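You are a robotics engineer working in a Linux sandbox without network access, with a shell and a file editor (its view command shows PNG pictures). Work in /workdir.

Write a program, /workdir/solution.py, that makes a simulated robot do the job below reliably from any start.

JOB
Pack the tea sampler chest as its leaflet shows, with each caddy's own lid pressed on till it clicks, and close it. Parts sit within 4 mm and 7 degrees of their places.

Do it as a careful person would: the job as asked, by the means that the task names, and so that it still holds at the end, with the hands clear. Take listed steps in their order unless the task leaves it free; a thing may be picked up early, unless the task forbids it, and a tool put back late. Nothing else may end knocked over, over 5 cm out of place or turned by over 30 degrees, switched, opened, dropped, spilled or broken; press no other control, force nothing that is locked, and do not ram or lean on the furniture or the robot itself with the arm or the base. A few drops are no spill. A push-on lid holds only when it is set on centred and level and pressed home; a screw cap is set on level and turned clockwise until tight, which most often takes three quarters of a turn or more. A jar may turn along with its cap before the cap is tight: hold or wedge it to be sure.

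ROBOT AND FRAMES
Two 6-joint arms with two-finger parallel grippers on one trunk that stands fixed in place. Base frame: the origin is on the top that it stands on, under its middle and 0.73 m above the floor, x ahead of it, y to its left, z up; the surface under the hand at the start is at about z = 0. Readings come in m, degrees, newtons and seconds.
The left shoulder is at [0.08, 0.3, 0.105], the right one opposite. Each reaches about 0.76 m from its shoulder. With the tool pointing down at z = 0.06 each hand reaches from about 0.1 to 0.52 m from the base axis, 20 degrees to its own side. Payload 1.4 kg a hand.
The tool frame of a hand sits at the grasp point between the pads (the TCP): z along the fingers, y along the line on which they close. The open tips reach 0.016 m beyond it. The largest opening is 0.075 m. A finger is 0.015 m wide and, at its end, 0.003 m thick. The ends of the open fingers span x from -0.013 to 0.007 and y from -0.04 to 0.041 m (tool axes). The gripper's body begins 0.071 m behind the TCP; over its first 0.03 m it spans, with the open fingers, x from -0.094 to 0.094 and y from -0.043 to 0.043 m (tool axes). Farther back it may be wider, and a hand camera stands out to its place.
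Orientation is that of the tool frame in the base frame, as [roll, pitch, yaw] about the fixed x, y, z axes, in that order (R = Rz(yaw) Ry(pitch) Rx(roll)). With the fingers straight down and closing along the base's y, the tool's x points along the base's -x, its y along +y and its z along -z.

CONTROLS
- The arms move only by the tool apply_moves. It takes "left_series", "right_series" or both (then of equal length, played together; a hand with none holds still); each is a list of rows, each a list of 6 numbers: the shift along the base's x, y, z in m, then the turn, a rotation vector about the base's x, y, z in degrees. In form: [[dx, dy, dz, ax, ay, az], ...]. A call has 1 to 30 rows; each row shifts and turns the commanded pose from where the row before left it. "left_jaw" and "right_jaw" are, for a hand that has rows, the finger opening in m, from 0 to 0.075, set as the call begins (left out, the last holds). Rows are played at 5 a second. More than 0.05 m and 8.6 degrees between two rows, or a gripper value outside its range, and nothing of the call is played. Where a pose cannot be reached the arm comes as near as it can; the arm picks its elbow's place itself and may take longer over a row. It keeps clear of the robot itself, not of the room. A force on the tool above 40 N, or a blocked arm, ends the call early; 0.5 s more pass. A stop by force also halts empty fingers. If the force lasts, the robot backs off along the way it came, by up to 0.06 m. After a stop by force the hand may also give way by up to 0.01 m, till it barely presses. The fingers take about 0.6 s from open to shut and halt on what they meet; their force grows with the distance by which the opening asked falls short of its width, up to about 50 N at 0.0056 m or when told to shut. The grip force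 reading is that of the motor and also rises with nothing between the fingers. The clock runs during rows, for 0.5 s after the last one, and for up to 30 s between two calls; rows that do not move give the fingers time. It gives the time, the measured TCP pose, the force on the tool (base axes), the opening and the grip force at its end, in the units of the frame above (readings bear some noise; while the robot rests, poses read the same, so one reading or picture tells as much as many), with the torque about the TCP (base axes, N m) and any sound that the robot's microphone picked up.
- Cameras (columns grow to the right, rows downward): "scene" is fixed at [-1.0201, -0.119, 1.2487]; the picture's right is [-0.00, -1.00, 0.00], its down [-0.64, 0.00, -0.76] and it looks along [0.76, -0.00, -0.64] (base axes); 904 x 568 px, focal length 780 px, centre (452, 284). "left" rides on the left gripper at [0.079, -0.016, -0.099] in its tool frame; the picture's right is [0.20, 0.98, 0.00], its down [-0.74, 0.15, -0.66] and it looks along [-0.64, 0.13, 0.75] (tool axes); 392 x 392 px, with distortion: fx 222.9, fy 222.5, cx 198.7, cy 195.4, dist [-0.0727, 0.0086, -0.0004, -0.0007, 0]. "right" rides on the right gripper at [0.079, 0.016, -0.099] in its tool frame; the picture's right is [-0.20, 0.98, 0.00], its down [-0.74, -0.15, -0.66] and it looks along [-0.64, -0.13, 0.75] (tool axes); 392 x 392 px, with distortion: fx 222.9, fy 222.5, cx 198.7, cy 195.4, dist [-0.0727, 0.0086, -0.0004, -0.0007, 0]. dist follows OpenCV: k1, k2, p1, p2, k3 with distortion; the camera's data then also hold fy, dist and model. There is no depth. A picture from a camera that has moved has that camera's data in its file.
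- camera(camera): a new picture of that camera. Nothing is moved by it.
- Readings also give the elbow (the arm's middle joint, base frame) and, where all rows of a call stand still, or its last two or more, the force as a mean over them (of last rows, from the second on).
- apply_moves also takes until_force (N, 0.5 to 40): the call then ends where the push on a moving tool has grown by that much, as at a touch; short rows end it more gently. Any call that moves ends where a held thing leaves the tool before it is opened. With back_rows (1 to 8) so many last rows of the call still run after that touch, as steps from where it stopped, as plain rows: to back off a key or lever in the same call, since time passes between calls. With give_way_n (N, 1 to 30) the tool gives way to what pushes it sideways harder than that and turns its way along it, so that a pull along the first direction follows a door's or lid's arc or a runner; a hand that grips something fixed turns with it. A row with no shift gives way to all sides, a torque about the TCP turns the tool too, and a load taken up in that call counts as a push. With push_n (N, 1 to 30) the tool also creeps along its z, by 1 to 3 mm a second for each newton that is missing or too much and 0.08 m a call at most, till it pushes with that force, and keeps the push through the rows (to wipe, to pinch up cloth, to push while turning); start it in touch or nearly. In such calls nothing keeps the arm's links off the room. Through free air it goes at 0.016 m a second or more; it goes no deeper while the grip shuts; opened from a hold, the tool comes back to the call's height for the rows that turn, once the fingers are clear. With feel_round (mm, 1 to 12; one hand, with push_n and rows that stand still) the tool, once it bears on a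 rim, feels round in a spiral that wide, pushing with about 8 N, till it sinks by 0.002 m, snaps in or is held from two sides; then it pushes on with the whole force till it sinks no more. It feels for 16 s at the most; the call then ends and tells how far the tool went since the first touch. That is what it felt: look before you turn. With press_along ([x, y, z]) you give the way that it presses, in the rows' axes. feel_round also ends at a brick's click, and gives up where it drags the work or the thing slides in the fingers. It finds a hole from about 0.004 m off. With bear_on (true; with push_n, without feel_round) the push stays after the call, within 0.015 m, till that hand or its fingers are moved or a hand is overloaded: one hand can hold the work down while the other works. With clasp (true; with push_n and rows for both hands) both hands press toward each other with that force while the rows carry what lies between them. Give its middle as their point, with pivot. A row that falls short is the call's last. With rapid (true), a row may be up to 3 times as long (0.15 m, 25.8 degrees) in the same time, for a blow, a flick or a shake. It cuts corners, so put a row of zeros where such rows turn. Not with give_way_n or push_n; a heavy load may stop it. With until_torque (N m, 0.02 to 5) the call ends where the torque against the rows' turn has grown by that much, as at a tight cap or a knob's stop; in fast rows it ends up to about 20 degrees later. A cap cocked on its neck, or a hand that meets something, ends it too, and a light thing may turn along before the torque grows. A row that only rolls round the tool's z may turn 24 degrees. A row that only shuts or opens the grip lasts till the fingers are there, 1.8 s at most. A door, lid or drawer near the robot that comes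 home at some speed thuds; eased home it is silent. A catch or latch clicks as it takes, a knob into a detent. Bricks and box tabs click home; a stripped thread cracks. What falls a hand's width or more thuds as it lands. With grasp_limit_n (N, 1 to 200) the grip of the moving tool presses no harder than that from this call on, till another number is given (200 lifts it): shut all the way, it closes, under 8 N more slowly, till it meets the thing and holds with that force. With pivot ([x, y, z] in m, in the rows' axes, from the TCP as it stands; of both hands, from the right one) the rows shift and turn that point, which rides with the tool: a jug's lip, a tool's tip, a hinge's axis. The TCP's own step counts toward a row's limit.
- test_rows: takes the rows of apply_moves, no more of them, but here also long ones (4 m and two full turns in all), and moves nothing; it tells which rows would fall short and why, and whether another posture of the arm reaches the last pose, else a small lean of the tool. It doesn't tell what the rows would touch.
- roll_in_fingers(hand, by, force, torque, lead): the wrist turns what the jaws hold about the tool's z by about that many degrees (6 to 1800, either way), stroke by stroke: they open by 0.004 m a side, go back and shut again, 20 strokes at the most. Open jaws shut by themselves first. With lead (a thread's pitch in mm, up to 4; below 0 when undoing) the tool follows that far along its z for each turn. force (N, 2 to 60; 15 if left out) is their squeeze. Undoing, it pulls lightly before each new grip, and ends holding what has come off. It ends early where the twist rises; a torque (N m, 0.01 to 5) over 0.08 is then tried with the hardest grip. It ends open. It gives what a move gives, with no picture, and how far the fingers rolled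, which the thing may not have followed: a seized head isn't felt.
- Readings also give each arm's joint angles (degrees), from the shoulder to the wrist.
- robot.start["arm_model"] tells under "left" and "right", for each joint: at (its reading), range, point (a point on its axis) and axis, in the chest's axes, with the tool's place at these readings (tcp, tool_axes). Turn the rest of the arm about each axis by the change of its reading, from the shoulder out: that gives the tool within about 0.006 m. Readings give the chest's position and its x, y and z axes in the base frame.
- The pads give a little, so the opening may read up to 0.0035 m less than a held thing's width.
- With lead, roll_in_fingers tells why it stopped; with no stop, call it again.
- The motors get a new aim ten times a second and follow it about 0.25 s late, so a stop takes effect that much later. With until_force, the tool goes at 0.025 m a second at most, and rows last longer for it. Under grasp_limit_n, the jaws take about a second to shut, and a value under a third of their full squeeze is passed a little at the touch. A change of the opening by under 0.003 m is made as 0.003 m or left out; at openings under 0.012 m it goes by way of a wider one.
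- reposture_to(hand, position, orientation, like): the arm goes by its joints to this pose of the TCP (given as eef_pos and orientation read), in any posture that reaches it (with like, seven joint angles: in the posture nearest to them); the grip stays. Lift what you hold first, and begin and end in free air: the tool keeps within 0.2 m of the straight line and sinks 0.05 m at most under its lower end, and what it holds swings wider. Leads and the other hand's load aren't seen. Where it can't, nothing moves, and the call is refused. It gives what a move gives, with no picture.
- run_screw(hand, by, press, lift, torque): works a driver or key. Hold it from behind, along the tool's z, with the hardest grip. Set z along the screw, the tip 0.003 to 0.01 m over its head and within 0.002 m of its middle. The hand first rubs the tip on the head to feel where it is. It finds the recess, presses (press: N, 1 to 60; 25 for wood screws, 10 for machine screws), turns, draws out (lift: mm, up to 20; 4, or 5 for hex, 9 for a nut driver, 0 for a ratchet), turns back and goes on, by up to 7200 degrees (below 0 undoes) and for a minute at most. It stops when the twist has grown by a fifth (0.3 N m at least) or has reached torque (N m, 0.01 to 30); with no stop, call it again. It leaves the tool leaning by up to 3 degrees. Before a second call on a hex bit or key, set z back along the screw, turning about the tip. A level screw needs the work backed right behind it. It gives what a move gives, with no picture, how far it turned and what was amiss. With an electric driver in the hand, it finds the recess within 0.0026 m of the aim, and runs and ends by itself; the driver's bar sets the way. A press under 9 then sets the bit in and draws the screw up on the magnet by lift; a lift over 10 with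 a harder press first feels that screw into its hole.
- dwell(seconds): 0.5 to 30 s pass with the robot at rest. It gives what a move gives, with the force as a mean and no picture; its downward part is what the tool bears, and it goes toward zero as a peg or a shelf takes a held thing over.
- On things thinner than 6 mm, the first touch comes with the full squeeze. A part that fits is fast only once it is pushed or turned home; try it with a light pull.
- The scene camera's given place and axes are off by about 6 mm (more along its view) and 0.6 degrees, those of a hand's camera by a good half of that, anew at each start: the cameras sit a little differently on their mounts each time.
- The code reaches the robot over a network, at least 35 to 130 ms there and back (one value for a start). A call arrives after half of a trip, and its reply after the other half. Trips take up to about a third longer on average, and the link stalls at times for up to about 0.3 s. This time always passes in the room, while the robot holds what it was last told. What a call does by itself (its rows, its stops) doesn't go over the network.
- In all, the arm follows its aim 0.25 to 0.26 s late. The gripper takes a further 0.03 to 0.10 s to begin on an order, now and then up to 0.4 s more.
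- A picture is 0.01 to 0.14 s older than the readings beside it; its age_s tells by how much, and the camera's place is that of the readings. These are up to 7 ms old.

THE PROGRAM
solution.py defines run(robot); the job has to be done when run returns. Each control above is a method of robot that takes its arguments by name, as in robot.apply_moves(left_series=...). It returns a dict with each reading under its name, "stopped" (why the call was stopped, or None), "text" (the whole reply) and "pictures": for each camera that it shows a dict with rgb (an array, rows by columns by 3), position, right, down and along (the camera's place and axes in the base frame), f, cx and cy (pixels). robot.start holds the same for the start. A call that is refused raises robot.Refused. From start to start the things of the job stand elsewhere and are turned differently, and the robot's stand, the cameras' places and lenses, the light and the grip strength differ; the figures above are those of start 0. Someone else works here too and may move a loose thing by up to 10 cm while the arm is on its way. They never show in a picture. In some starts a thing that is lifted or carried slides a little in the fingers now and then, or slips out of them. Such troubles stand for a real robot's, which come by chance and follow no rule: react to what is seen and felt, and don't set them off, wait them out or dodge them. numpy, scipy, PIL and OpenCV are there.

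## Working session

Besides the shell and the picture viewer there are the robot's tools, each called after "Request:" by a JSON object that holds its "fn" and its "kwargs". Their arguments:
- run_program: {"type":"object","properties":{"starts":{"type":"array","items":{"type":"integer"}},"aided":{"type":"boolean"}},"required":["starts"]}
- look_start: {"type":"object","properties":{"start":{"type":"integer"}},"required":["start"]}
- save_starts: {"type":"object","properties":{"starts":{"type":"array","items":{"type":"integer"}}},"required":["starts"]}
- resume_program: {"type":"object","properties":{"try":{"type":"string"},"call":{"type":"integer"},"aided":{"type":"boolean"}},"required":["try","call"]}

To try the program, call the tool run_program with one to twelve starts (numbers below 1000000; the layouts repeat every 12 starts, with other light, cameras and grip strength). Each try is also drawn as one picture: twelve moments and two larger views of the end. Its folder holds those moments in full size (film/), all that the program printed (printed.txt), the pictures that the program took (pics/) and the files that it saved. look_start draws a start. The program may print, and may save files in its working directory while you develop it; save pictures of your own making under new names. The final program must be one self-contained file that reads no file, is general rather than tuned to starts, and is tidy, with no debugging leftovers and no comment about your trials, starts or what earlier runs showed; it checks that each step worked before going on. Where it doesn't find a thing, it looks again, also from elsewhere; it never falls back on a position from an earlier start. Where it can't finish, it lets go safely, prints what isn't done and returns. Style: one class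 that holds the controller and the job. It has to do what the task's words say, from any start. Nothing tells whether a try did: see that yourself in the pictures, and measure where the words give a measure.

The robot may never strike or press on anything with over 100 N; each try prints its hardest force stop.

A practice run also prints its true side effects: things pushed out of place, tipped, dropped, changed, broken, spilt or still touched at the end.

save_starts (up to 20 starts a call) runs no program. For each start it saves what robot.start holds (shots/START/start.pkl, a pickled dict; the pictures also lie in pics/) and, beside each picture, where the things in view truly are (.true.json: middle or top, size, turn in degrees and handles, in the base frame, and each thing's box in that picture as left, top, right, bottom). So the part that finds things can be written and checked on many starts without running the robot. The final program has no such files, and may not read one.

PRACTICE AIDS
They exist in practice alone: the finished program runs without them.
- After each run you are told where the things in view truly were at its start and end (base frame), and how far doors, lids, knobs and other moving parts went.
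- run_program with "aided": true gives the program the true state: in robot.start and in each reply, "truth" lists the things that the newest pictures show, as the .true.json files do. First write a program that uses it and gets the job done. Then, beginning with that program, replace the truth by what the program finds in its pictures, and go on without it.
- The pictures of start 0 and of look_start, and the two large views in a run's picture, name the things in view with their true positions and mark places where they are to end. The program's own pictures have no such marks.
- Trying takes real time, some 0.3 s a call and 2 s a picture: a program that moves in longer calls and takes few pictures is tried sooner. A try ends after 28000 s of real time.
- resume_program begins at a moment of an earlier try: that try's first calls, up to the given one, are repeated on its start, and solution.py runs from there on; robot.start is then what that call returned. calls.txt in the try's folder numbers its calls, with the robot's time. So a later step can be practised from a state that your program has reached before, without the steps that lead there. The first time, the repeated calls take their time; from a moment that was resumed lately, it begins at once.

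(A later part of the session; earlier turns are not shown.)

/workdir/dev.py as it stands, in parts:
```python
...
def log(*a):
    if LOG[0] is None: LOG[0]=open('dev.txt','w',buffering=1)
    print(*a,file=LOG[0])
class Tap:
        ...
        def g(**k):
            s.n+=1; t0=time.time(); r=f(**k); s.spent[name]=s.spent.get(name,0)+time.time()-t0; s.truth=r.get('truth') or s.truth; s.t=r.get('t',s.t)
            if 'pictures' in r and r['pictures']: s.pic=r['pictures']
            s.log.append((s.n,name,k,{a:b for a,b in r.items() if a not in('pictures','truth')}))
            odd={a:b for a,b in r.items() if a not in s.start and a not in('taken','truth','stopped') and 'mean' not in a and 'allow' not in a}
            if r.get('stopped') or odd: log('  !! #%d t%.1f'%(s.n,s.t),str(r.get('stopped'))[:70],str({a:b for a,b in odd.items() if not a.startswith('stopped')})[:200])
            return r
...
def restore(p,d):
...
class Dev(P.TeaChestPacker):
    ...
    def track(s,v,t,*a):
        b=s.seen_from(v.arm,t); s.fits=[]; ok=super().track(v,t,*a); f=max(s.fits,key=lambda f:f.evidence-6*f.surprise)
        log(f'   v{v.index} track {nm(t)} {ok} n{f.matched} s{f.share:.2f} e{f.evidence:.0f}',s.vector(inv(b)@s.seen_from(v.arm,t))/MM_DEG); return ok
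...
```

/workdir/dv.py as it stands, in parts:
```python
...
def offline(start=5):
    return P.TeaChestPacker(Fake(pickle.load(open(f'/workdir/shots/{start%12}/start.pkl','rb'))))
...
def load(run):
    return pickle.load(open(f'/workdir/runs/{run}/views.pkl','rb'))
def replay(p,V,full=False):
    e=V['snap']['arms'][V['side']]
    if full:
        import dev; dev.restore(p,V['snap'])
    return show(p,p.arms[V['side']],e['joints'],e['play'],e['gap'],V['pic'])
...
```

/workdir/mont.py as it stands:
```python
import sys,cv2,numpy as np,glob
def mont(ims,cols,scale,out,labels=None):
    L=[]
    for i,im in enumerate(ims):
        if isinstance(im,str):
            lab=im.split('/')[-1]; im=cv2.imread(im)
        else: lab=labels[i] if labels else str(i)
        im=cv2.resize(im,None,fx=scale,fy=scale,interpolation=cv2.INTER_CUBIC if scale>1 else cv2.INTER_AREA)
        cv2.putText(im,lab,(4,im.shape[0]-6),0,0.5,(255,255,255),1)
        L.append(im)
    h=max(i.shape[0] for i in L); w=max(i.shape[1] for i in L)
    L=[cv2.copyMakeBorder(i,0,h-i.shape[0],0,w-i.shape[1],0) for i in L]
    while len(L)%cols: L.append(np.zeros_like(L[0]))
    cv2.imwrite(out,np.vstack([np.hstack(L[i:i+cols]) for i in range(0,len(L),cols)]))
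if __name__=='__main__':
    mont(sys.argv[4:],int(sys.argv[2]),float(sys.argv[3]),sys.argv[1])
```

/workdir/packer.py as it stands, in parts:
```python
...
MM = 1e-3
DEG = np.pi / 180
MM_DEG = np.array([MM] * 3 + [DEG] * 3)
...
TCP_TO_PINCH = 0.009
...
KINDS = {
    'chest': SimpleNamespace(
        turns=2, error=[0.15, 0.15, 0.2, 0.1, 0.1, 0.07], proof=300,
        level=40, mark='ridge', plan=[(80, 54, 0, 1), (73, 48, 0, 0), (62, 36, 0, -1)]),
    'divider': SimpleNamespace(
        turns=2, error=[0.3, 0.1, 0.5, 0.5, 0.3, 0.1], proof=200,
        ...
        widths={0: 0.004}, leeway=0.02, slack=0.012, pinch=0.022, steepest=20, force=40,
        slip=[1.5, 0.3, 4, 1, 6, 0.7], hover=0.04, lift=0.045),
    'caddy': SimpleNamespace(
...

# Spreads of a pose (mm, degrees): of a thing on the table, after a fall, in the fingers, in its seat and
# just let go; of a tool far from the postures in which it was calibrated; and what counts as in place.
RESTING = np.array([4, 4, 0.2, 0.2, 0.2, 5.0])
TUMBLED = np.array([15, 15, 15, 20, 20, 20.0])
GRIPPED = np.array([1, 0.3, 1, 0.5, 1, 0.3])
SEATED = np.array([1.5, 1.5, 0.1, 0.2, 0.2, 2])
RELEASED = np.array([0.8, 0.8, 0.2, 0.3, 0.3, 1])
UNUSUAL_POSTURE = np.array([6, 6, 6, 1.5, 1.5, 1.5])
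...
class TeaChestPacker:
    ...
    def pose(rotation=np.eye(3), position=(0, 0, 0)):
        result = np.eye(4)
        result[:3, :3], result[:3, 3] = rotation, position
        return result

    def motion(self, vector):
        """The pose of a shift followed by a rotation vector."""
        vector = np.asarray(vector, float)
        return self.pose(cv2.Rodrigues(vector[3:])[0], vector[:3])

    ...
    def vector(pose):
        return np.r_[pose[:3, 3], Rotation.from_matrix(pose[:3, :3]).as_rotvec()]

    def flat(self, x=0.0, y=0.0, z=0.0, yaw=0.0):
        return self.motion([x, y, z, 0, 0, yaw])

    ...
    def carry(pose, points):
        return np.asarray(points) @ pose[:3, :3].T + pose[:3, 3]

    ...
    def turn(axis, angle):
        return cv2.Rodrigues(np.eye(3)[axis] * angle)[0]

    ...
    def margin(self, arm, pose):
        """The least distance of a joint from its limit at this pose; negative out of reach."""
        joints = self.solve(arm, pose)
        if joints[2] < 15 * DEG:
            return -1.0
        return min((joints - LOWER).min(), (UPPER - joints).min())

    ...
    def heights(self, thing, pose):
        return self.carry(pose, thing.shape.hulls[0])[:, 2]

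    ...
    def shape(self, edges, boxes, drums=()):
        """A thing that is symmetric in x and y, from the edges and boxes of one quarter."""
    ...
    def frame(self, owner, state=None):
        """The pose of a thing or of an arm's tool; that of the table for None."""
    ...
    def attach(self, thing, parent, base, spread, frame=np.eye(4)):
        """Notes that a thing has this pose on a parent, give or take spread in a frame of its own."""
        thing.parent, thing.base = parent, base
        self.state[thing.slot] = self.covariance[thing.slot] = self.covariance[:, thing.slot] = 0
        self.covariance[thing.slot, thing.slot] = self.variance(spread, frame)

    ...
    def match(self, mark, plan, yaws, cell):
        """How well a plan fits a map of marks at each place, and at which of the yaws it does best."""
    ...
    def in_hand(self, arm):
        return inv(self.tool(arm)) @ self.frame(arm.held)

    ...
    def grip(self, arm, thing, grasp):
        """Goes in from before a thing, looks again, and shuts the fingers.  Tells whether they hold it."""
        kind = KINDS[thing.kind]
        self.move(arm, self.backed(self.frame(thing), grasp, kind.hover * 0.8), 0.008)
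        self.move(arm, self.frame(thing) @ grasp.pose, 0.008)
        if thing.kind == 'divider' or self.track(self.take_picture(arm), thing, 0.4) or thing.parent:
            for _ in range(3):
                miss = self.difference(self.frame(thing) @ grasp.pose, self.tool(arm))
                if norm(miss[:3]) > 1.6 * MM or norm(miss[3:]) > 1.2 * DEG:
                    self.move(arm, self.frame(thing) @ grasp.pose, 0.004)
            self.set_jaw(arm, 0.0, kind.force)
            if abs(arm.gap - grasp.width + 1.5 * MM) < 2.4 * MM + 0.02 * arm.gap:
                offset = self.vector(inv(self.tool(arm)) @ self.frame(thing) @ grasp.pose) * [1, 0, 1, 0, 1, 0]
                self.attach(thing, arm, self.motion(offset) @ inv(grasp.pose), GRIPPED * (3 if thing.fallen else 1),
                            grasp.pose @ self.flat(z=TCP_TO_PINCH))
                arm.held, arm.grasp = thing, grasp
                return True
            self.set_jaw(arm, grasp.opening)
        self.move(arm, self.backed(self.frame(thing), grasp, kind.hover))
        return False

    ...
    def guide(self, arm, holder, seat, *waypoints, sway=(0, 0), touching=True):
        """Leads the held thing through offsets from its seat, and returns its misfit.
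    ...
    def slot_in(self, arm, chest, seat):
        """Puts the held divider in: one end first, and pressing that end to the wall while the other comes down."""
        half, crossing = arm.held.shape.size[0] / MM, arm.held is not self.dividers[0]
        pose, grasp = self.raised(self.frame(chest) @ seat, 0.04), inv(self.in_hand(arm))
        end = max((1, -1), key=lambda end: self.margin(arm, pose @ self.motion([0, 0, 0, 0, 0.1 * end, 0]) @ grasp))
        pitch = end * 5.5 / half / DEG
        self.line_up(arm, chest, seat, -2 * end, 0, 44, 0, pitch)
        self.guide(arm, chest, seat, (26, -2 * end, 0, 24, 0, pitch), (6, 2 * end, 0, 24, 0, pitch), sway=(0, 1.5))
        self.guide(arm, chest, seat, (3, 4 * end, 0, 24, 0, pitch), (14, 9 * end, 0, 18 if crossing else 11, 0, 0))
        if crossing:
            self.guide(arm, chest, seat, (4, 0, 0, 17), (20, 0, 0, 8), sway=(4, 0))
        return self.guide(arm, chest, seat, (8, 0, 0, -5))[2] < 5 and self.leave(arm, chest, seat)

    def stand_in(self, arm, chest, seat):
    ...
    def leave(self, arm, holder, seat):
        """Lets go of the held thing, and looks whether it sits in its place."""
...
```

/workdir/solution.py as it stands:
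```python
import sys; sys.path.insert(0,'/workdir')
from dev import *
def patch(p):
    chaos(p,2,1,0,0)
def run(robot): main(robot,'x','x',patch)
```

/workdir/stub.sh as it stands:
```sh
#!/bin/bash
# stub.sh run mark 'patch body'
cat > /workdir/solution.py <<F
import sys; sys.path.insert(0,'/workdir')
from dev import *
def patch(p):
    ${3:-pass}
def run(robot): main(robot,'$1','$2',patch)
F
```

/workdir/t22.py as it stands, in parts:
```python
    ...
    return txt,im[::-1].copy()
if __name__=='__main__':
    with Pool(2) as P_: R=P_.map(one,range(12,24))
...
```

View /workdir/v/a.png

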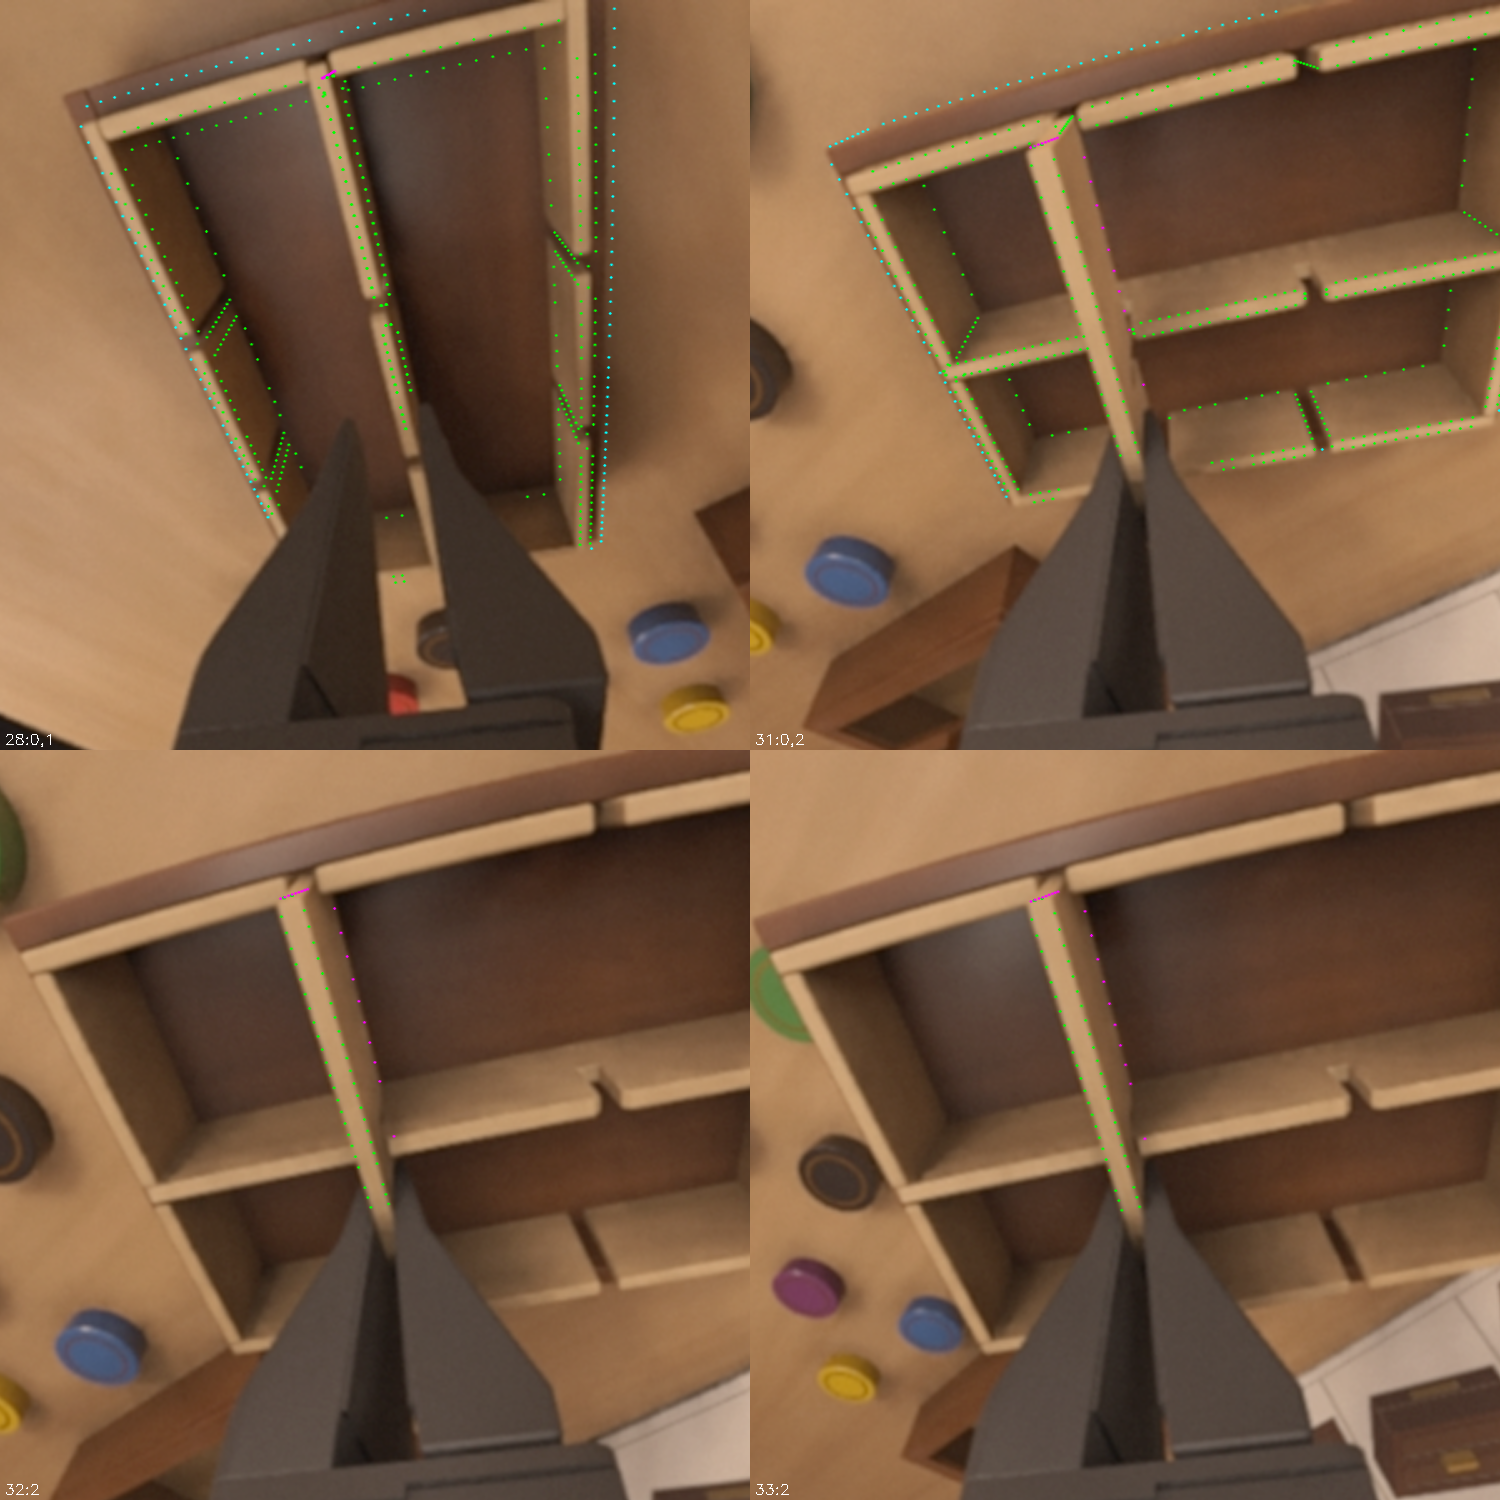

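```bash
cd /workdir && cat > t74.py <<'E'
from dv import *
import dev,glob,os
p=offline(0); out=[]
for run in sorted(glob.glob('runs/0[234]*')):
    if not os.path.exists(run+'/views.pkl') or run<'runs/024': continue
    try: V=load(run[5:])
    except Exception as e: continue
    for i,v in enumerate(V[:-1]):
        h=v['snap']['arms']['right']['held']
        if h in (1,2,3) and v['side']=='right' and v['truth'] and ('bring' in v['by'] or 'line_up' in v['by']) and 'locate' not in v['by']:
            try: dev.restore(p,v['snap'])
            except Exception as e: continue
            t=p.things[h]
            if t.fallen: continue
            E=p.frame(t); mid=p.carry(E,[0,0,.017]); H=p.in_hand(p.right); G=inv(p.right.grasp.pose)
            c=[x for x in v['truth'] if x['name']==t.name]
            if not c: continue
            x=min(c,key=lambda x:norm(x['centre']-mid)); hs=p.heights(t,E)
            half=t.shape.size[0]*2
            out.append(dict(run=run[5:],i=i,h=h,by='line_up' if 'line_up' in v['by'] else 'bring',v={k:v[k] for k in('snap','pic','side')},est=np.arccos(E[2,2].clip(-1,1))/DEG,true=x['tilt'],truep=(np.diff(x['foot_top_z'])[0]-.034)/half/DEG,dz=(mid[2]-x['centre'][2])/MM,slip=p.vector(inv(G)@H)/MM_DEG))
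pickle.dump(out,open('held.pkl','wb'))
print(len(out))
for o in out:
    if abs(o['est']-o['true'])>1.7 or abs(o['slip'][4])>2.5 or abs(o['dz'])>3: print(o['run'],o['i'],o['h'],o['by'],'est',round(o['est'],1),'true',o['true'],round(o['truep'],1),'dz',round(o['dz'],1),o['slip'].round(1))
E
python t74.py
```

```text
293
028_start53 26 1 bring est 0.3 true 6 5.9 dz 1.3 [ 1.9 -0.2  4.4 -0.2 -0.1 -0.1]
028_start53 27 1 bring est 0.6 true 1 0.0 dz -1.0 [-2.4 -0.   1.9 -0.3  6.3  0.1]
028_start53 28 1 line_up est 3.9 true 4 3.7 dz -1.0 [-2.3  0.1  1.5 -0.4  5.9  0. ]
028_start53 29 1 bring est 0.6 true 11 10.3 dz -2.7 [-0.4  0.5 -0.6 -0.1  2.1 -0.7]
028_start53 30 1 line_up est 3.9 true 17 16.2 dz -8.9 [ 1.1  1.3 -6.9  0.1 -0.5 -2.1]
028_start53 31 1 bring est 0.5 true 13 12.9 dz -4.3 [ 3.6  1.1 -2.1  0.1 -0.4 -2.4]
028_start53 32 1 line_up est 3.8 true 17 16.2 dz -5.4 [ 3.   1.1 -3.2  0.2 -0.2 -2.3]
028_start53 33 1 bring est 0.2 true 14 13.2 dz -9.8 [ 1.9  1.5 -7.3  0.2 -1.4 -2.4]
028_start53 36 1 bring est 0.5 true 4 4.0 dz -5.1 [-0.7 -0.   1.7 -0.   0.1 -0. ]
028_start53 37 1 line_up est 3.9 true 7 7.0 dz 0.8 [ 1.3  0.1  6.8  0.1  0.4 -0.6]
028_start53 38 1 bring est 0.3 true 9 8.4 dz 0.1 [ 0.9  0.2  6.3  0.1  0.5 -0.6]
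028_start53 39 1 line_up est 3.9 true 12 11.8 dz -5.6 [-0.4  0.9 -0.   0.2  1.  -1.4]
028_start53 40 1 bring est 0.3 true 13 12.5 dz -2.3 [ 2.2  0.8  3.2  0.2  0.1 -1.7]
028_start53 41 1 line_up est 4.3 true 12 11.8 dz -3.1 [-0.   0.6  3.4  0.1  5.1 -1.4]
028_start53 42 1 bring est 0.2 true 9 9.2 dz -2.1 [-0.2  0.5  4.   0.1  5.8 -1.3]
028_start53 43 1 line_up est 3.7 true 13 12.1 dz -2.6 [-0.5  0.6  2.4  0.1  6.3 -1.6]
028_start53 44 1 bring est 0.2 true 14 13.2 dz -8.4 [ 0.6  1.3 -3.2  0.3  1.1 -2.3]
028_start53 47 1 bring est 0.3 true 4 3.3 dz -5.1 [-0.1  0.   2.   0.  -0.   0. ]
028_start53 48 1 line_up est 3.8 true 8 7.3 dz 0.3 [ 2.7  0.1  6.8  0.1 -0.3 -0.7]
028_start53 49 1 bring est 0.7 true 11 10.7 dz -3.0 [ 1.4  0.6  3.2  0.2 -1.4 -0.9]
028_start53 50 1 line_up est 4.0 true 11 10.3 dz -3.0 [ 1.   0.6  3.2  0.   2.9 -1.2]
028_start53 51 1 bring est 0.4 true 9 8.4 dz -2.0 [ 0.6  0.5  4.   0.   3.9 -1. ]
028_start53 52 1 line_up est 3.7 true 16 15.1 dz -8.6 [ 1.3  1.2 -2.5  0.1  0.5 -2. ]
028_start53 53 1 bring est 0.3 true 13 12.9 dz -5.3 [ 3.4  1.2 -0.1  0.1 -0.5 -2.3]
028_start53 54 1 line_up est 3.9 true 17 16.5 dz -4.7 [ 4.4  1.1  1.5  0.4 -0.6 -2.4]
028_start53 55 1 bring est 0.4 true 13 12.5 dz -8.4 [ 1.2  1.4 -2.5  0.1  0.9 -2.1]
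028_start53 58 1 bring est 0.7 true 3 2.9 dz -4.8 [-0.1 -0.   2.6  0.   0.1  0. ]
028_start53 59 1 line_up est 3.8 true 7 6.6 dz -1.0 [ 0.9  0.1  5.4 -0.   0.4 -0.3]
028_start53 60 1 bring est 0.5 true 6 5.9 dz -2.1 [ 0.3  0.3  4.8 -0.   0.3 -0.4]
028_start53 61 1 line_up est 3.9 true 10 10.3 dz -4.5 [ 0.5  0.8  1.9  0.1 -0.1 -1.1]
028_start53 62 1 bring est 0.3 true 13 12.5 dz -0.6 [ 2.8  0.4  5.8  0.1 -0.2 -1.2]
028_start53 63 1 line_up est 4.0 true 11 10.7 dz -2.5 [-0.1  0.5  4.2  0.1  6.2 -1. ]
028_start53 64 1 bring est 0.5 true 11 10.3 dz -2.0 [ 0.1  0.5  4.2  0.1  6.  -1.1]
028_start53 65 1 line_up est 4.0 true 20 18.7 dz -11.0 [ 1.   1.5 -4.8 -0.   1.  -2.4]
028_start53 66 1 bring est 0.6 true 13 12.5 dz -9.1 [ 3.5  1.3 -2.  -0.1 -0.3 -2.8]
028_start53 69 1 bring est 0.2 true 3 3.3 dz -5.2 [-0.6  0.   1.8 -0.  -0.   0. ]
028_start53 70 1 line_up est 3.8 true 6 5.9 dz -0.6 [ 0.   0.1  4.5  0.   0.8 -0.2]
028_start53 71 1 bring est 0.3 true 3 2.9 dz 1.5 [ 1.7 -0.   6.8  0.1  0.1 -0.4]
028_start53 72 1 line_up est 3.9 true 7 7.0 dz 2.4 [ 2.8 -0.2  8.4  0.3 -0.1 -0.5]
028_start53 73 1 bring est 0.8 true 9 8.8 dz 3.4 [ 3.5 -0.3  9.1  0.5 -0.4 -0.5]
028_start53 74 1 line_up est 4.2 true 8 8.1 dz 3.1 [ 1.8 -0.3  8.5  0.5  4.7 -0.6]
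028_start53 75 1 bring est 0.3 true 2 1.8 dz 4.3 [ 1.6 -0.4  9.4  0.6  5.6 -0.5]
028_start53 76 1 line_up est 3.8 true 11 10.3 dz -1.6 [ 1.9  0.2  4.1  0.4  0.4 -1. ]
028_start53 77 1 bring est 0.7 true 13 12.9 dz -0.4 [ 1.8  0.3  4.8  0.5  1.1 -0.9]
028_start53 80 1 bring est 0.3 true 3 2.9 dz -4.8 [-0.3  0.   1.4 -0.   0.1  0. ]
028_start53 81 1 line_up est 3.7 true 6 5.5 dz -0.5 [-0.5  0.2  3.7  0.1  0.9 -0.1]
028_start54 26 1 bring est 0.3 true 9 8.4 dz -2.0 [ 1.   0.3  0.4 -0.2 -1.3 -0. ]
028_start54 27 1 line_up est 4.0 true 13 12.9 dz -6.7 [ 1.9  0.9 -4.6  0.2 -1.6 -1.2]
028_start54 28 1 bring est 0.3 true 12 11.8 dz -6.9 [ 1.9  1.  -4.9  0.1 -1.7 -1.3]
028_start54 29 1 line_up est 3.9 true 16 15.4 dz -5.6 [ 3.7  1.  -3.5  0.1 -1.9 -1.7]
028_start54 30 1 bring est 0.3 true 13 12.9 dz -3.9 [ 5.3  0.7 -1.7  0.  -2.7 -1.7]
028_start54 31 1 line_up est 4.1 true 17 16.2 dz -4.7 [ 4.9  0.8 -2.6  0.2 -2.7 -1.7]
028_start54 32 1 bring est 0.5 true 12 12.1 dz -6.8 [-0.1  1.  -4.7 -0.   2.1 -1.1]
028_start54 35 1 bring est 0.7 true 3 3.3 dz -4.5 [-0.7  0.   0.   0.   0.3 -0. ]
028_start54 36 1 line_up est 4.0 true 4 4.4 dz -2.5 [-0.9  0.1  1.8 -0.2  2.5  0.1]
028_start60 26 1 bring est 0.1 true 1 1.1 dz 1.8 [-0.7 -0.2  5.2 -0.1  3.1  0.6]
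028_start60 27 1 line_up est 3.9 true 6 5.9 dz -3.4 [ 0.2  0.2  0.7 -0.2 -0.4 -0.2]
028_start60 28 1 bring est 0.5 true 3 2.9 dz 1.3 [ 2.9 -0.   4.6  0.  -1.1 -0.4]
028_start60 29 1 line_up est 4.0 true 7 7.3 dz 1.2 [ 3.3  0.   4.1  0.2 -1.9 -0.5]
029_start53 3 1 bring est 0.3 true 1 0.7 dz 3.8 [ 1.9 -0.5  5.2 -0.3  1.8  0.3]
030_start64 36 1 bring est 0.2 true 12 11.4 dz -3.5 [ 0.2 -0.3  1.   0.1  0.8  0.1]
030_start64 37 1 line_up est 4.0 true 2 2.2 dz 2.2 [-5.2  0.3  7.1  0.5 10.8  0.6]
030_start64 40 2 bring est 0.3 true 4 4.4 dz 2.0 [-0.3  0.   2.4 -0.  -0.   0. ]
030_start64 41 2 line_up est 5.8 true 6 6.1 dz 1.1 [ 1.1 -0.1  0.8 -0.  -3.4  0.1]
030_start66 24 1 bring est 0.6 true 1 1.1 dz 3.3 [-0.7  0.   1.4  0.   0.1  0. ]
030_start66 32 3 bring est 0.3 true 4 3.3 dz 3.3 [ 0.1 -0.  -2.3  0.  -0.1  0. ]
030_start66 33 3 line_up est 5.9 true 6 6.1 dz 0.2 [-1.2  0.  -4.5 -0.   3.3  0.1]
032_start75 25 1 line_up est 4.1 true 2 1.8 dz 1.5 [ 0.1 -0.1  3.7 -0.1  2.   0.4]
032_start82 31 1 line_up est 3.9 true 2 1.8 dz -0.7 [-0.4  0.1  1.4 -0.1  1.7  0.4]
037_start91 29 2 line_up est 6.2 true 4 4.4 dz -1.1 [ 1.3  0.1 -2.  -0.1  1.4  0.2]
041_start88 25 1 line_up est 3.7 true 2 2.6 dz 0.5 [-1.2 -0.   0.1 -0.  -0.7  0.1]
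041_start88 26 1 bring est 0.3 true 10 9.9 dz -2.2 [-1.9 -0.4 -2.9 -0.2  2.2 -0.3]
041_start88 27 1 bring est 0.7 true 7 7.0 dz -5.2 [-0.4 -0.7 -6.  -0.3 -1.4 -1. ]
041_start88 28 1 line_up est 4.0 true 11 11.0 dz -3.1 [-2.  -0.6 -4.2 -0.1 -0.7 -1.1]
041_start96 25 1 line_up est 4.0 true 2 2.2 dz 1.4 [ 0.  -0.1  3.8 -0.   1.7  0.3]
041_start96 26 1 bring est 0.6 true 5 4.8 dz 5.4 [ 2.1 -0.3  7.1  0.1  1.4  0.2]
041_start96 27 1 line_up est 3.7 true 7 7.0 dz -0.2 [ 0.8  0.1  1.7  0.3  2.3 -0.4]
041_start96 34 3 bring est 0.2 true 3 3.3 dz 2.0 [-1.1  0.   1.1  0.   0.   0. ]
041_start96 35 3 line_up est 5.6 true 6 6.1 dz -0.8 [-2.5  0.  -0.8  0.   3.2 -0. ]
042_start92 31 2 line_up est 6.3 true 0 0.0 dz 1.0 [ 3.5 -0.   1.4  0.3 -5.8  1.2]
042_start92 32 2 bring est 0.3 true 6 5.5 dz 1.2 [ 3.6  0.1  1.9  0.3 -6.   1.3]
042_start92 50 2 bring est 1.6 true 8 7.2 dz 0.6 [ 4.   0.2  2.6  0.3 -6.2  1.4]
042_start96 26 1 bring est 0.6 true 2 1.5 dz 3.1 [ 1.4 -0.   1.8  0.  -0.1 -0. ]
042_start96 27 1 line_up est 3.9 true 2 2.2 dz 1.8 [ 0.6 -0.1  0.6  0.   2.9  0.3]
```

```bash
cd /workdir && cat > t75.py <<'E'
from dv import *
import dev,sys
cv2.setNumThreads(1)
H=pickle.load(open('held.pkl','rb')); p=offline(0)
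H=[o for o in H if not(o['run']=='028_start53' and o['i']>33)]
def run(slip,grip,prior=True):
    KINDS['divider'].slip=slip; R=[]
    for o in H:
        v=replay(p,o['v'],True); t=p.things[o['h']]; g=p.right.grasp
        p.attach(t,p.right,inv(g.pose),np.array(grip),g.pose@p.flat(z=TCP_TO_PINCH))
        ok=p.track(v,t,.3); E=p.frame(t)
        R.append((ok,np.arcsin(abs(E[2,0]))/DEG,o['truep'],*(p.vector(g.pose@p.in_hand(p.right))/MM_DEG),(p.carry(E,[0,0,.017])[2])))
    return np.array(R)
if __name__=='__main__':
  for name,slip,grip in (('now',[1.5,.3,4,1,6,.7],GRIPPED),('tight',[1.5,.1,4,.2,6,.1],GRIPPED),('tighter',[1.5,.05,4,.1,6,.05],[1,.15,1,.3,1,.15])):
    R=run(slip,grip); e=R[:,1]-R[:,2].clip(0)
    print(name,'ok',R[:,0].mean().round(2),'err pct',np.percentile(abs(e),[50,75,90,95,99]).round(1),'n>3',(abs(e)>3).sum(),'yaw',np.percentile(R[:,8],[5,25,50,75,95]).round(2),'y',np.percentile(R[:,4],[5,25,50,75,95]).round(2))
    print('   ',[(o['run'][1:3]+o['run'][9:],o['i'],round(float(r[1]),1),round(float(r[2]),1)) for o,r,x in zip(H,R,e) if abs(x)>3])
E
OMP_NUM_THREADS=1 python t75.py
```

```text
now ok 1.0 err pct [0.3 0.9 2.2 2.9 5.3] n>3 12 yaw [-0.3 -0.1  0.   0.1  0.3] y [-0.2 -0.   0.1  0.2  0.3]
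    [('2853', 28, 0.1, 3.7), ('2853', 33, 9.6, 13.2), ('2854', 32, 5.7, 12.1), ('2854', 36, 1.2, 4.4), ('2860', 25, 7.2, 4.0), ('3057', 32, 4.3, 0.6), ('3064', 36, 6.9, 11.4), ('4188', 26, 3.7, 9.9), ('4188', 27, 3.0, 7.0), ('4188', 28, 4.6, 11.0), ('4196', 26, 1.5, 4.8), ('4196', 27, 3.7, 7.0)]
tight ok 1.0 err pct [0.3 0.6 1.6 2.3 3.5] n>3 7 yaw [-0.2 -0.   0.   0.1  0.2] y [-0.2 -0.   0.1  0.2  0.3]
    [('2853', 28, 0.1, 3.7), ('2854', 32, 8.7, 12.1), ('2854', 36, 1.2, 4.4), ('2860', 25, 7.1, 4.0), ('3057', 32, 4.2, 0.6), ('4188', 26, 3.6, 9.9), ('4196', 26, 1.5, 4.8)]
tighter ok 1.0 err pct [0.3 0.5 1.  1.7 2.8] n>3 3 yaw [-0.1 -0.   0.   0.   0.1] y [-0.1 -0.   0.1  0.1  0.1]
    [('2853', 28, 0.0, 3.7), ('2854', 36, 1.3, 4.4), ('3057', 32, 4.1, 0.6)]
```

```bash
cd /workdir && cat > t76.py <<'E'
from t75 import *
for name,slip,grip in (('a',[1.5,0,4,0,6,0],[1,.15,1,.3,1,.15]),('b',[1.5,0,4,0,6,0],[1,.1,1,.15,1,.05]),('c',[1.5,0,4,0,6,0],[1,.2,1,.1,1,.05]),('d',[1.5,0,2,0,6,0],[1,.1,1,.15,1,.05]),('e',[1.5,0,4,0,6,0],GRIPPED)):
    R=run(slip,grip); e=R[:,1]-R[:,2].clip(0)
    print(name,'ok',R[:,0].mean().round(2),'err pct',np.percentile(abs(e),[50,75,90,95,99]).round(1),'n>2',(abs(e)>2).sum(),'yaw',np.percentile(R[:,8],[5,25,50,75,95]).round(2),'y',np.percentile(R[:,4],[5,25,50,75,95]).round(2))
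    print('   ',[(o['run'][1:3]+o['run'][9:],o['i'],round(float(r[1]),1),round(float(r[2]),1)) for o,r,x in zip(H,R,e) if abs(x)>2])
E
OMP_NUM_THREADS=1 python t76.py
```

```text
a ok 1.0 err pct [0.3 0.5 1.1 1.8 2.9] n>2 11 yaw [-0.1 -0.   0.   0.   0.1] y [-0.1 -0.   0.1  0.1  0.1]
    [('2853', 28, 0.0, 3.7), ('2854', 32, 9.9, 12.1), ('2854', 36, 1.3, 4.4), ('2860', 26, 3.3, 1.1), ('2860', 27, 3.5, 5.9), ('2860', 28, 0.6, 2.9), ('3057', 28, 2.6, -0.0), ('3057', 32, 4.1, 0.6), ('3064', 36, 9.0, 11.4), ('3270', 28, 2.1, -0.0), ('3276', 32, 2.7, 0.6)]
b ok 1.0 err pct [0.3 0.5 0.9 1.5 2.3] n>2 8 yaw [-0. -0.  0.  0.  0.] y [-0.1 -0.   0.   0.1  0.1]
    [('2853', 28, 0.1, 3.7), ('2854', 32, 10.0, 12.1), ('2854', 36, 1.3, 4.4), ('2860', 26, 3.3, 1.1), ('3057', 28, 2.5, -0.0), ('3270', 28, 2.1, -0.0), ('3276', 32, 2.6, 0.6), ('4188', 25, 4.6, 2.6)]
c ok 1.0 err pct [0.3 0.5 0.9 1.5 2.4] n>2 8 yaw [-0. -0.  0.  0.  0.] y [-0.1 -0.   0.1  0.1  0.2]
    [('2853', 28, 0.0, 3.7), ('2854', 32, 9.8, 12.1), ('2854', 36, 1.3, 4.4), ('2860', 26, 3.3, 1.1), ('3057', 28, 2.5, -0.0), ('3270', 28, 2.1, -0.0), ('3276', 32, 2.6, 0.6), ('4188', 25, 4.6, 2.6)]
d ok 1.0 err pct [0.3 0.5 1.1 2.1 3. ] n>2 15 yaw [-0. -0.  0.  0.  0.] y [-0.1 -0.   0.   0.1  0.1]
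    [('2853', 28, 0.1, 3.7), ('2854', 32, 9.9, 12.1), ('2854', 36, 1.3, 4.4), ('2856', 29, 7.1, 5.0), ('2860', 25, 1.7, 4.0), ('2860', 26, 3.3, 1.1), ('2860', 28, 0.4, 2.9), ('3057', 32, 3.9, 0.6), ('3061', 25, 1.6, 4.4), ('3270', 28, 2.0, -0.0), ('3276', 25, 2.1, 4.4), ('3276', 32, 2.6, 0.6), ('3785', 25, 1.0, 3.7), ('4188', 25, 4.6, 2.6), ('4188', 27, 9.5, 7.0)]
e ok 1.0 err pct [0.3 0.6 1.5 2.3 3.6] n>2 20 yaw [-0.2 -0.   0.   0.1  0.2] y [-0.2 -0.   0.1  0.2  0.3]
    [('2853', 28, 0.1, 3.7), ('2854', 28, 9.7, 11.8), ('2854', 32, 8.5, 12.1), ('2854', 36, 1.2, 4.4), ('2856', 29, 7.3, 5.0), ('2860', 25, 7.1, 4.0), ('2860', 26, 3.3, 1.1), ('2860', 28, 0.5, 2.9), ('3057', 28, 2.6, -0.0), ('3057', 32, 4.2, 0.6), ('3061', 28, 2.1, 0.0), ('3064', 35, 6.2, 4.0), ('3064', 36, 9.0, 11.4), ('3270', 28, 2.2, -0.0), ('3275', 24, 2.4, 0.4), ('3276', 25, 2.0, 4.4), ('3276', 32, 2.9, 0.6), ('3791', 25, 1.1, 4.0), ('4188', 26, 3.6, 9.9), ('4196', 26, 1.5, 4.8)]
```

```bash
cd /workdir && python - <<'E'
s=open('packer.py').read()
s=s.replace("slip=[1.5, 0.3, 4, 1, 6, 0.7], hover=0.04, lift=0.045),","slip=[1.5, 0, 4, 0, 6, 0], hover=0.04, lift=0.045),")
s=s.replace('''# Spreads of a pose (mm, degrees): of a thing on the table, after a fall, in the fingers, in its seat and
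# just let go; of a tool far from the postures in which it was calibrated; and what counts as in place.
''','''# Spreads of a pose (mm, degrees): of a thing on the table, after a fall, in the fingers, flat between their pads,
# in its seat and just let go; of a tool far from the postures in which it was calibrated; and what counts as in place.
''')
s=s.replace('''GRIPPED = np.array([1, 0.3, 1, 0.5, 1, 0.3])
''','''GRIPPED = np.array([1, 0.3, 1, 0.5, 1, 0.3])
CLAMPED = np.array([1, 0.2, 1, 0.1, 1, 0.05])
''')
s=s.replace('''                self.attach(thing, arm, self.motion(offset) @ inv(grasp.pose), GRIPPED * (3 if thing.fallen else 1),
                            grasp.pose @ self.flat(z=TCP_TO_PINCH))
''','''                spread = (CLAMPED if grasp.width < 6 * MM else GRIPPED) * (3 if thing.fallen else 1)
                self.attach(thing, arm, self.motion(offset) @ inv(grasp.pose), spread,
                            grasp.pose @ self.flat(z=TCP_TO_PINCH))
''')
s=s.replace('''        return self.guide(arm, chest, seat, (8, 0, 0, -5))[2] < 5 and self.leave(arm, chest, seat)
''','''        return self.rock_home(arm, chest, seat) and self.leave(arm, chest, seat)

    def rock_home(self, arm, chest, seat):
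        """Presses the held divider down, and rocks it while it wedges in its slots.  Tells whether it is home."""
        height = self.guide(arm, chest, seat, (8, 0, 0, -5))[2]
        for pitch in (5, -5, 10, -10):
            tool = self.frame(chest) @ seat @ self.pose(self.turn(1, pitch * DEG)) @ inv(self.in_hand(arm))
            if 3.5 < height < 22 and self.margin(arm, tool) > 0:
                height = self.guide(arm, chest, seat, (10, 0, 0, -5, 0, pitch))[2]
        return height < 5
''')
open('packer.py','w').write(s)
E
cat >> dev.py <<'E'
def cock(p,*errs):
    "injects an in-hand pitch error after each line_up of a divider"
    p.only=p.dividers; errs=list(errs); old=p.line_up
    def lu(arm,h,seat,*o):
        old(arm,h,seat,*o); t=arm.held
        if errs:
            e=errs.pop(0); G=arm.grasp.pose@p.flat(z=TCP_TO_PINCH); T=p.pose(np.eye(3),G[:3,3]); log('  COCK',e)
            p.attach(t,arm,p.in_hand(arm)@T@p.pose(p.turn(1,e*DEG))@inv(T),CLAMPED+[2,0,2,0,6,0],G)
            p.guide(arm,h,seat,(4,*o),touching=False)
    p.line_up=lu
E
python - <<'E'
import pickle
print({k:v[0] for k,v in pickle.load(open('/workdir/runs/042_start92/marks.pkl','rb')).items()})
E
./stub.sh 042_start92 'done 1' "cock(p,-6,7)"
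```

```text
{'surveyed': 52, 'took long divider': 60, 'done 1': 74, 'took short divider': 80}
```

Request:
{"fn": "resume_program", "kwargs": {"try": "runs/042_start92", "call": 74, "aided": true}}

```text
start 92: the program ran to its end; ended at 256 s after 44 calls; force stops 0; side effects: none; picture: runs/043_start92/film.png
truly, at the start (base frame, m): sampler chest middle [0.372, -0.207, 0.02], turned -72.0 degrees; long divider middle [0.135, -0.078, 0.022], turned -44.0 degrees; short divider middle [0.089, -0.125, 0.022], turned -44.0 degrees; short divider middle [0.112, -0.102, 0.022], turned -44.0 degrees; small red caddy middle [0.249, 0.021, 0.028], turned -52.0 degrees; small yellow caddy middle [0.25, -0.085, 0.028], turned -65.0 degrees; small green caddy middle [0.287, 0.113, 0.028], turned -46.0 degrees; small blue caddy middle [0.192, 0.094, 0.028], turned -40.0 degrees; small purple caddy middle [0.321, -0.05, 0.028], turned -28.0 degrees; small black caddy middle [0.164, -0.029, 0.028], turned -48.0 degrees; glazed chest lid middle [0.575, -0.342, 0.033], turned -46.0 degrees; red caddy lid middle [0.353, -0.484, 0.007], turned -37.0 degrees; yellow caddy lid middle [0.549, -0.48, 0.007], turned -44.0 degrees; green caddy lid middle [0.293, -0.403, 0.007], turned -51.0 degrees; blue caddy lid middle [0.495, -0.403, 0.007], turned -37.0 degrees; purple caddy lid middle [0.462, -0.471, 0.007], turned -61.0 degrees
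truly, at the end (base frame, m): sampler chest middle [0.336, -0.253, 0.02], turned -72.0 degrees; long divider middle [0.336, -0.253, 0.023], turned 108.0 degrees; short divider middle [0.328, -0.229, 0.023], turned -162.0 degrees; short divider middle [0.343, -0.277, 0.023], turned 18.0 degrees; small red caddy middle [0.249, 0.021, 0.028], turned -52.0 degrees; small yellow caddy middle [0.25, -0.085, 0.028], turned -65.0 degrees; small green caddy middle [0.287, 0.113, 0.028], turned -46.0 degrees; small blue caddy middle [0.192, 0.094, 0.028], turned -40.0 degrees; small purple caddy middle [0.321, -0.05, 0.028], turned -28.0 degrees; small black caddy middle [0.164, -0.029, 0.028], turned -48.0 degrees; glazed chest lid middle [0.575, -0.342, 0.033], turned -46.0 degrees; red caddy lid middle [0.353, -0.484, 0.007], turned -37.0 degrees; yellow caddy lid middle [0.549, -0.48, 0.007], turned -44.0 degrees; green caddy lid middle [0.293, -0.403, 0.007], turned -51.0 degrees; blue caddy lid middle [0.495, -0.403, 0.007], turned -37.0 degrees; purple caddy lid middle [0.462, -0.471, 0.007], turned -61.0 degrees
Not packed: red caddy, yellow caddy, green caddy, blue caddy, purple caddy, black caddy, red lid, yellow lid, green lid, blue lid, purple lid, black lid, chest lid.
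done 3
```

```bash
cd /workdir && d=$(ls -d runs/* | sort | tail -1); sed "s/ real .*//" $d/dev.txt | grep -v ' jaw ' | cut -c1-130 | head -70
```

```text
  take right short divider w4 o24 score 32 lean 0
   v0 track short divider True n102 s0.82 e485 [ 0.6 -0.1  0.1  0.  -0.1 -0. ]
== took short divider call 80 t 164
   v1 track short divider True n70 s0.81 e499 [-2.  -0.2  0.2 -0.   1.3  0. ]
   v1 track chest True n422 s0.70 e1446 [ 0.4  0.4 -0.  -0.1 -0.1 -0.1]
   #83 to [ 2.   0.  44.   0.  -6.1] -> [ 1.8 -0.2 45.   0.3 -6.   0.1] F [2.6 0.5 0.4]
   v2 track short divider True n69 s0.74 e485 [ 0.8 -0.1 -0.3  0.  -0.6  0.1]
   v2 track chest True n485 s0.83 e2337 [-0.2 -0.1  0.2 -0.1  0.  -0. ]
  COCK -6
   #85 to [ 2.   0.  44.   0.  -6.1] -> [ 2.1  0.1 43.5  0.2 -5.7  0. ] F [-2.7 -0.3 -1.1]
   #87 to [-2.   0.  24.   0.  -6.1] -> [-1.4  0.2 24.9 -0.1 -6.3 -0.2] F [ 3.2 -0.2  0.6]
   #88 to [-9.  0. 18.  0.  0.] -> [-8.1  0.4 19.   0.2 -0.2 -0.3] F [-2.  -1.  -0.2]
   #89 to [0. 0. 8.] -> [ 0.2  0.3  8.3 -0.1 -0.1 -0.1] F [-1.2 -0.7 -0.1]
   #90 to [ 0.  0. -5.] -> [ 0.7  0.2  3.6 -0.1 -0.1 -0.2] F [-0.1 -0.5  3.5]
   #91 to [ 0.  0. -5.  0.  5.] -> [-0.1  0.4  6.6  0.1  4.5 -0.1] F [-2.9 -0.6  6.6]
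   #92 to [ 0.  0. -5.  0. -5.] -> [ 1.3 -0.1 -0.2 -0.3 -5.2 -0.1] F [2.3 0.7 2.5]
   v3 track chest True n499 s0.72 e1826 [-0.3  0.   0.2 -0.  -0.1 -0. ]
   v3 track short divider True n76 s0.84 e420 [-1.   0.1 -0.  -0.  -0.1  0.1]
== done 2 call 96 t 203
  take right short divider w4 o24 score 35 lean 5
   v4 track short divider True n72 s0.68 e171 [ 0.4 -1.1  0.1 -0.1  0.1 -0.1]
== took short divider+ call 102 t 216
   v5 track short divider True n68 s0.71 e459 [-0.5  0.2 -0.4 -0.   0.8  0.1]
   v5 track chest True n571 s0.89 e2674 [ 0.5  0.3  0.  -0.1  0.   0. ]
   #105 to [-2.   0.  44.   0.   6.1] -> [-2.7 -0.4 44.2  0.   6.1  0.3] F [1.4 0.6 0.1]
   v6 track short divider True n72 s0.98 e554 [ 0.1  0.  -0.1 -0.  -0.1  0. ]
   v6 track chest True n556 s0.86 e2775 [ 0.   0.1  0.1 -0.   0.1  0. ]
  COCK 7
   #107 to [-2.   0.  44.   0.   6.1] -> [-1.2  0.6 43.4  0.3  5.9 -0.2] F [-1.2 -2.3 -0.5]
   #109 to [ 2.   0.  24.   0.   6.1] -> [ 1.   0.6 25.5 -0.2  6.2  0.1] F [1.9 2.  1.1]
   #110 to [ 9.  0. 18.  0.  0.] -> [ 7.7  0.1 19.2 -0.1 -0.  -0.1] F [ 0.6 -1.4  0.4]
   #111 to [0. 0. 8.] -> [-1.8  0.4 11.4  0.1 -0.6  0. ] F [1.1 0.2 0.5]
   #112 to [ 0.  0. -5.] -> [-1.9 -0.5  5.9  0.1  0.7  0.1] F [1.9 0.3 7.1]
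   #113 to [ 0.  0. -5.  0.  5.] -> [-2.4  0.2 -0.8  0.2  5.3  0. ] F [1.4 0.4 1.4]
   v7 track chest True n593 s0.74 e2363 [-0.1  0.2  0.1 -0.   0.1 -0. ]
   v7 track short divider True n76 s0.93 e428 [ 0.3  0.   0.  -0.   0.   0. ]
== done 3 call 117 t 253
```

```bash
cd /workdir && cat > t77.py <<'E'
import re,glob,sys,numpy as np,collections
R=collections.defaultdict(list)
for f in sorted(glob.glob('runs/0*/dev.txt')):
    if f<'runs/'+sys.argv[1]: continue
    cur=None
    for l in open(f):
        m=re.match(r'== took (.*?)\+* call',l)
        if m: cur=m.group(1)
        m=re.match(r'\s+#(\d+) to \[(.*?)\] -> \[(.*?)\] F \[(.*?)\]',l)
        if m and cur:
            w=np.array(m.group(2).split(),float); r=np.array(m.group(3).split(),float)
            kind='cover' if cur=='chest lid' else cur.split()[-1]
            if len(w)==3 and ((kind in('divider','cover') and w[2]==-5) or (kind=='caddy' and w[2]==2)): R[kind].append((r[2],f[5:-8],m.group(1),cur))
for k,v in R.items():
    z=np.array([x[0] for x in v]); print(k,len(z),np.percentile(z,[1,10,50,90,99]).round(1)); lim={'divider':2.5,'cover':1.5,'caddy':6}[k]
    print('   ',[(float(x[0]),x[1],x[2],x[3]) for x in v if x[0]>lim])
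E
python t77.py 029
```

```text
divider 95 [-3.  -2.8 -1.8  1.8 13.2]
    [(4.0, '029_start53', '66', 'long divider'), (12.7, '030_start64', '86', 'long divider'), (3.0, '041_start101', '65', 'long divider'), (9.0, '041_start88', '66', 'long divider'), (2.7, '041_start88', '78', 'long divider'), (20.8, '041_start96', '66', 'long divider'), (6.4, '042_start92', '89', 'short divider'), (3.6, '043_start92', '90', 'short divider'), (5.9, '043_start92', '112', 'short divider')]
caddy 161 [0.6 1.4 2.7 4.4 6.1]
    [(6.8, '041_start101', '336', 'red caddy'), (6.7, '041_start95', '212', 'blue caddy')]
cover 26 [-0.5 -0.2  0.3  0.7  3.2]
    [(3.9, '030_start59', '387', 'chest lid')]
```

```bash
cd /workdir && ./stub.sh x x && cp packer.py packer_v8.py
```

```text
(no output)
```

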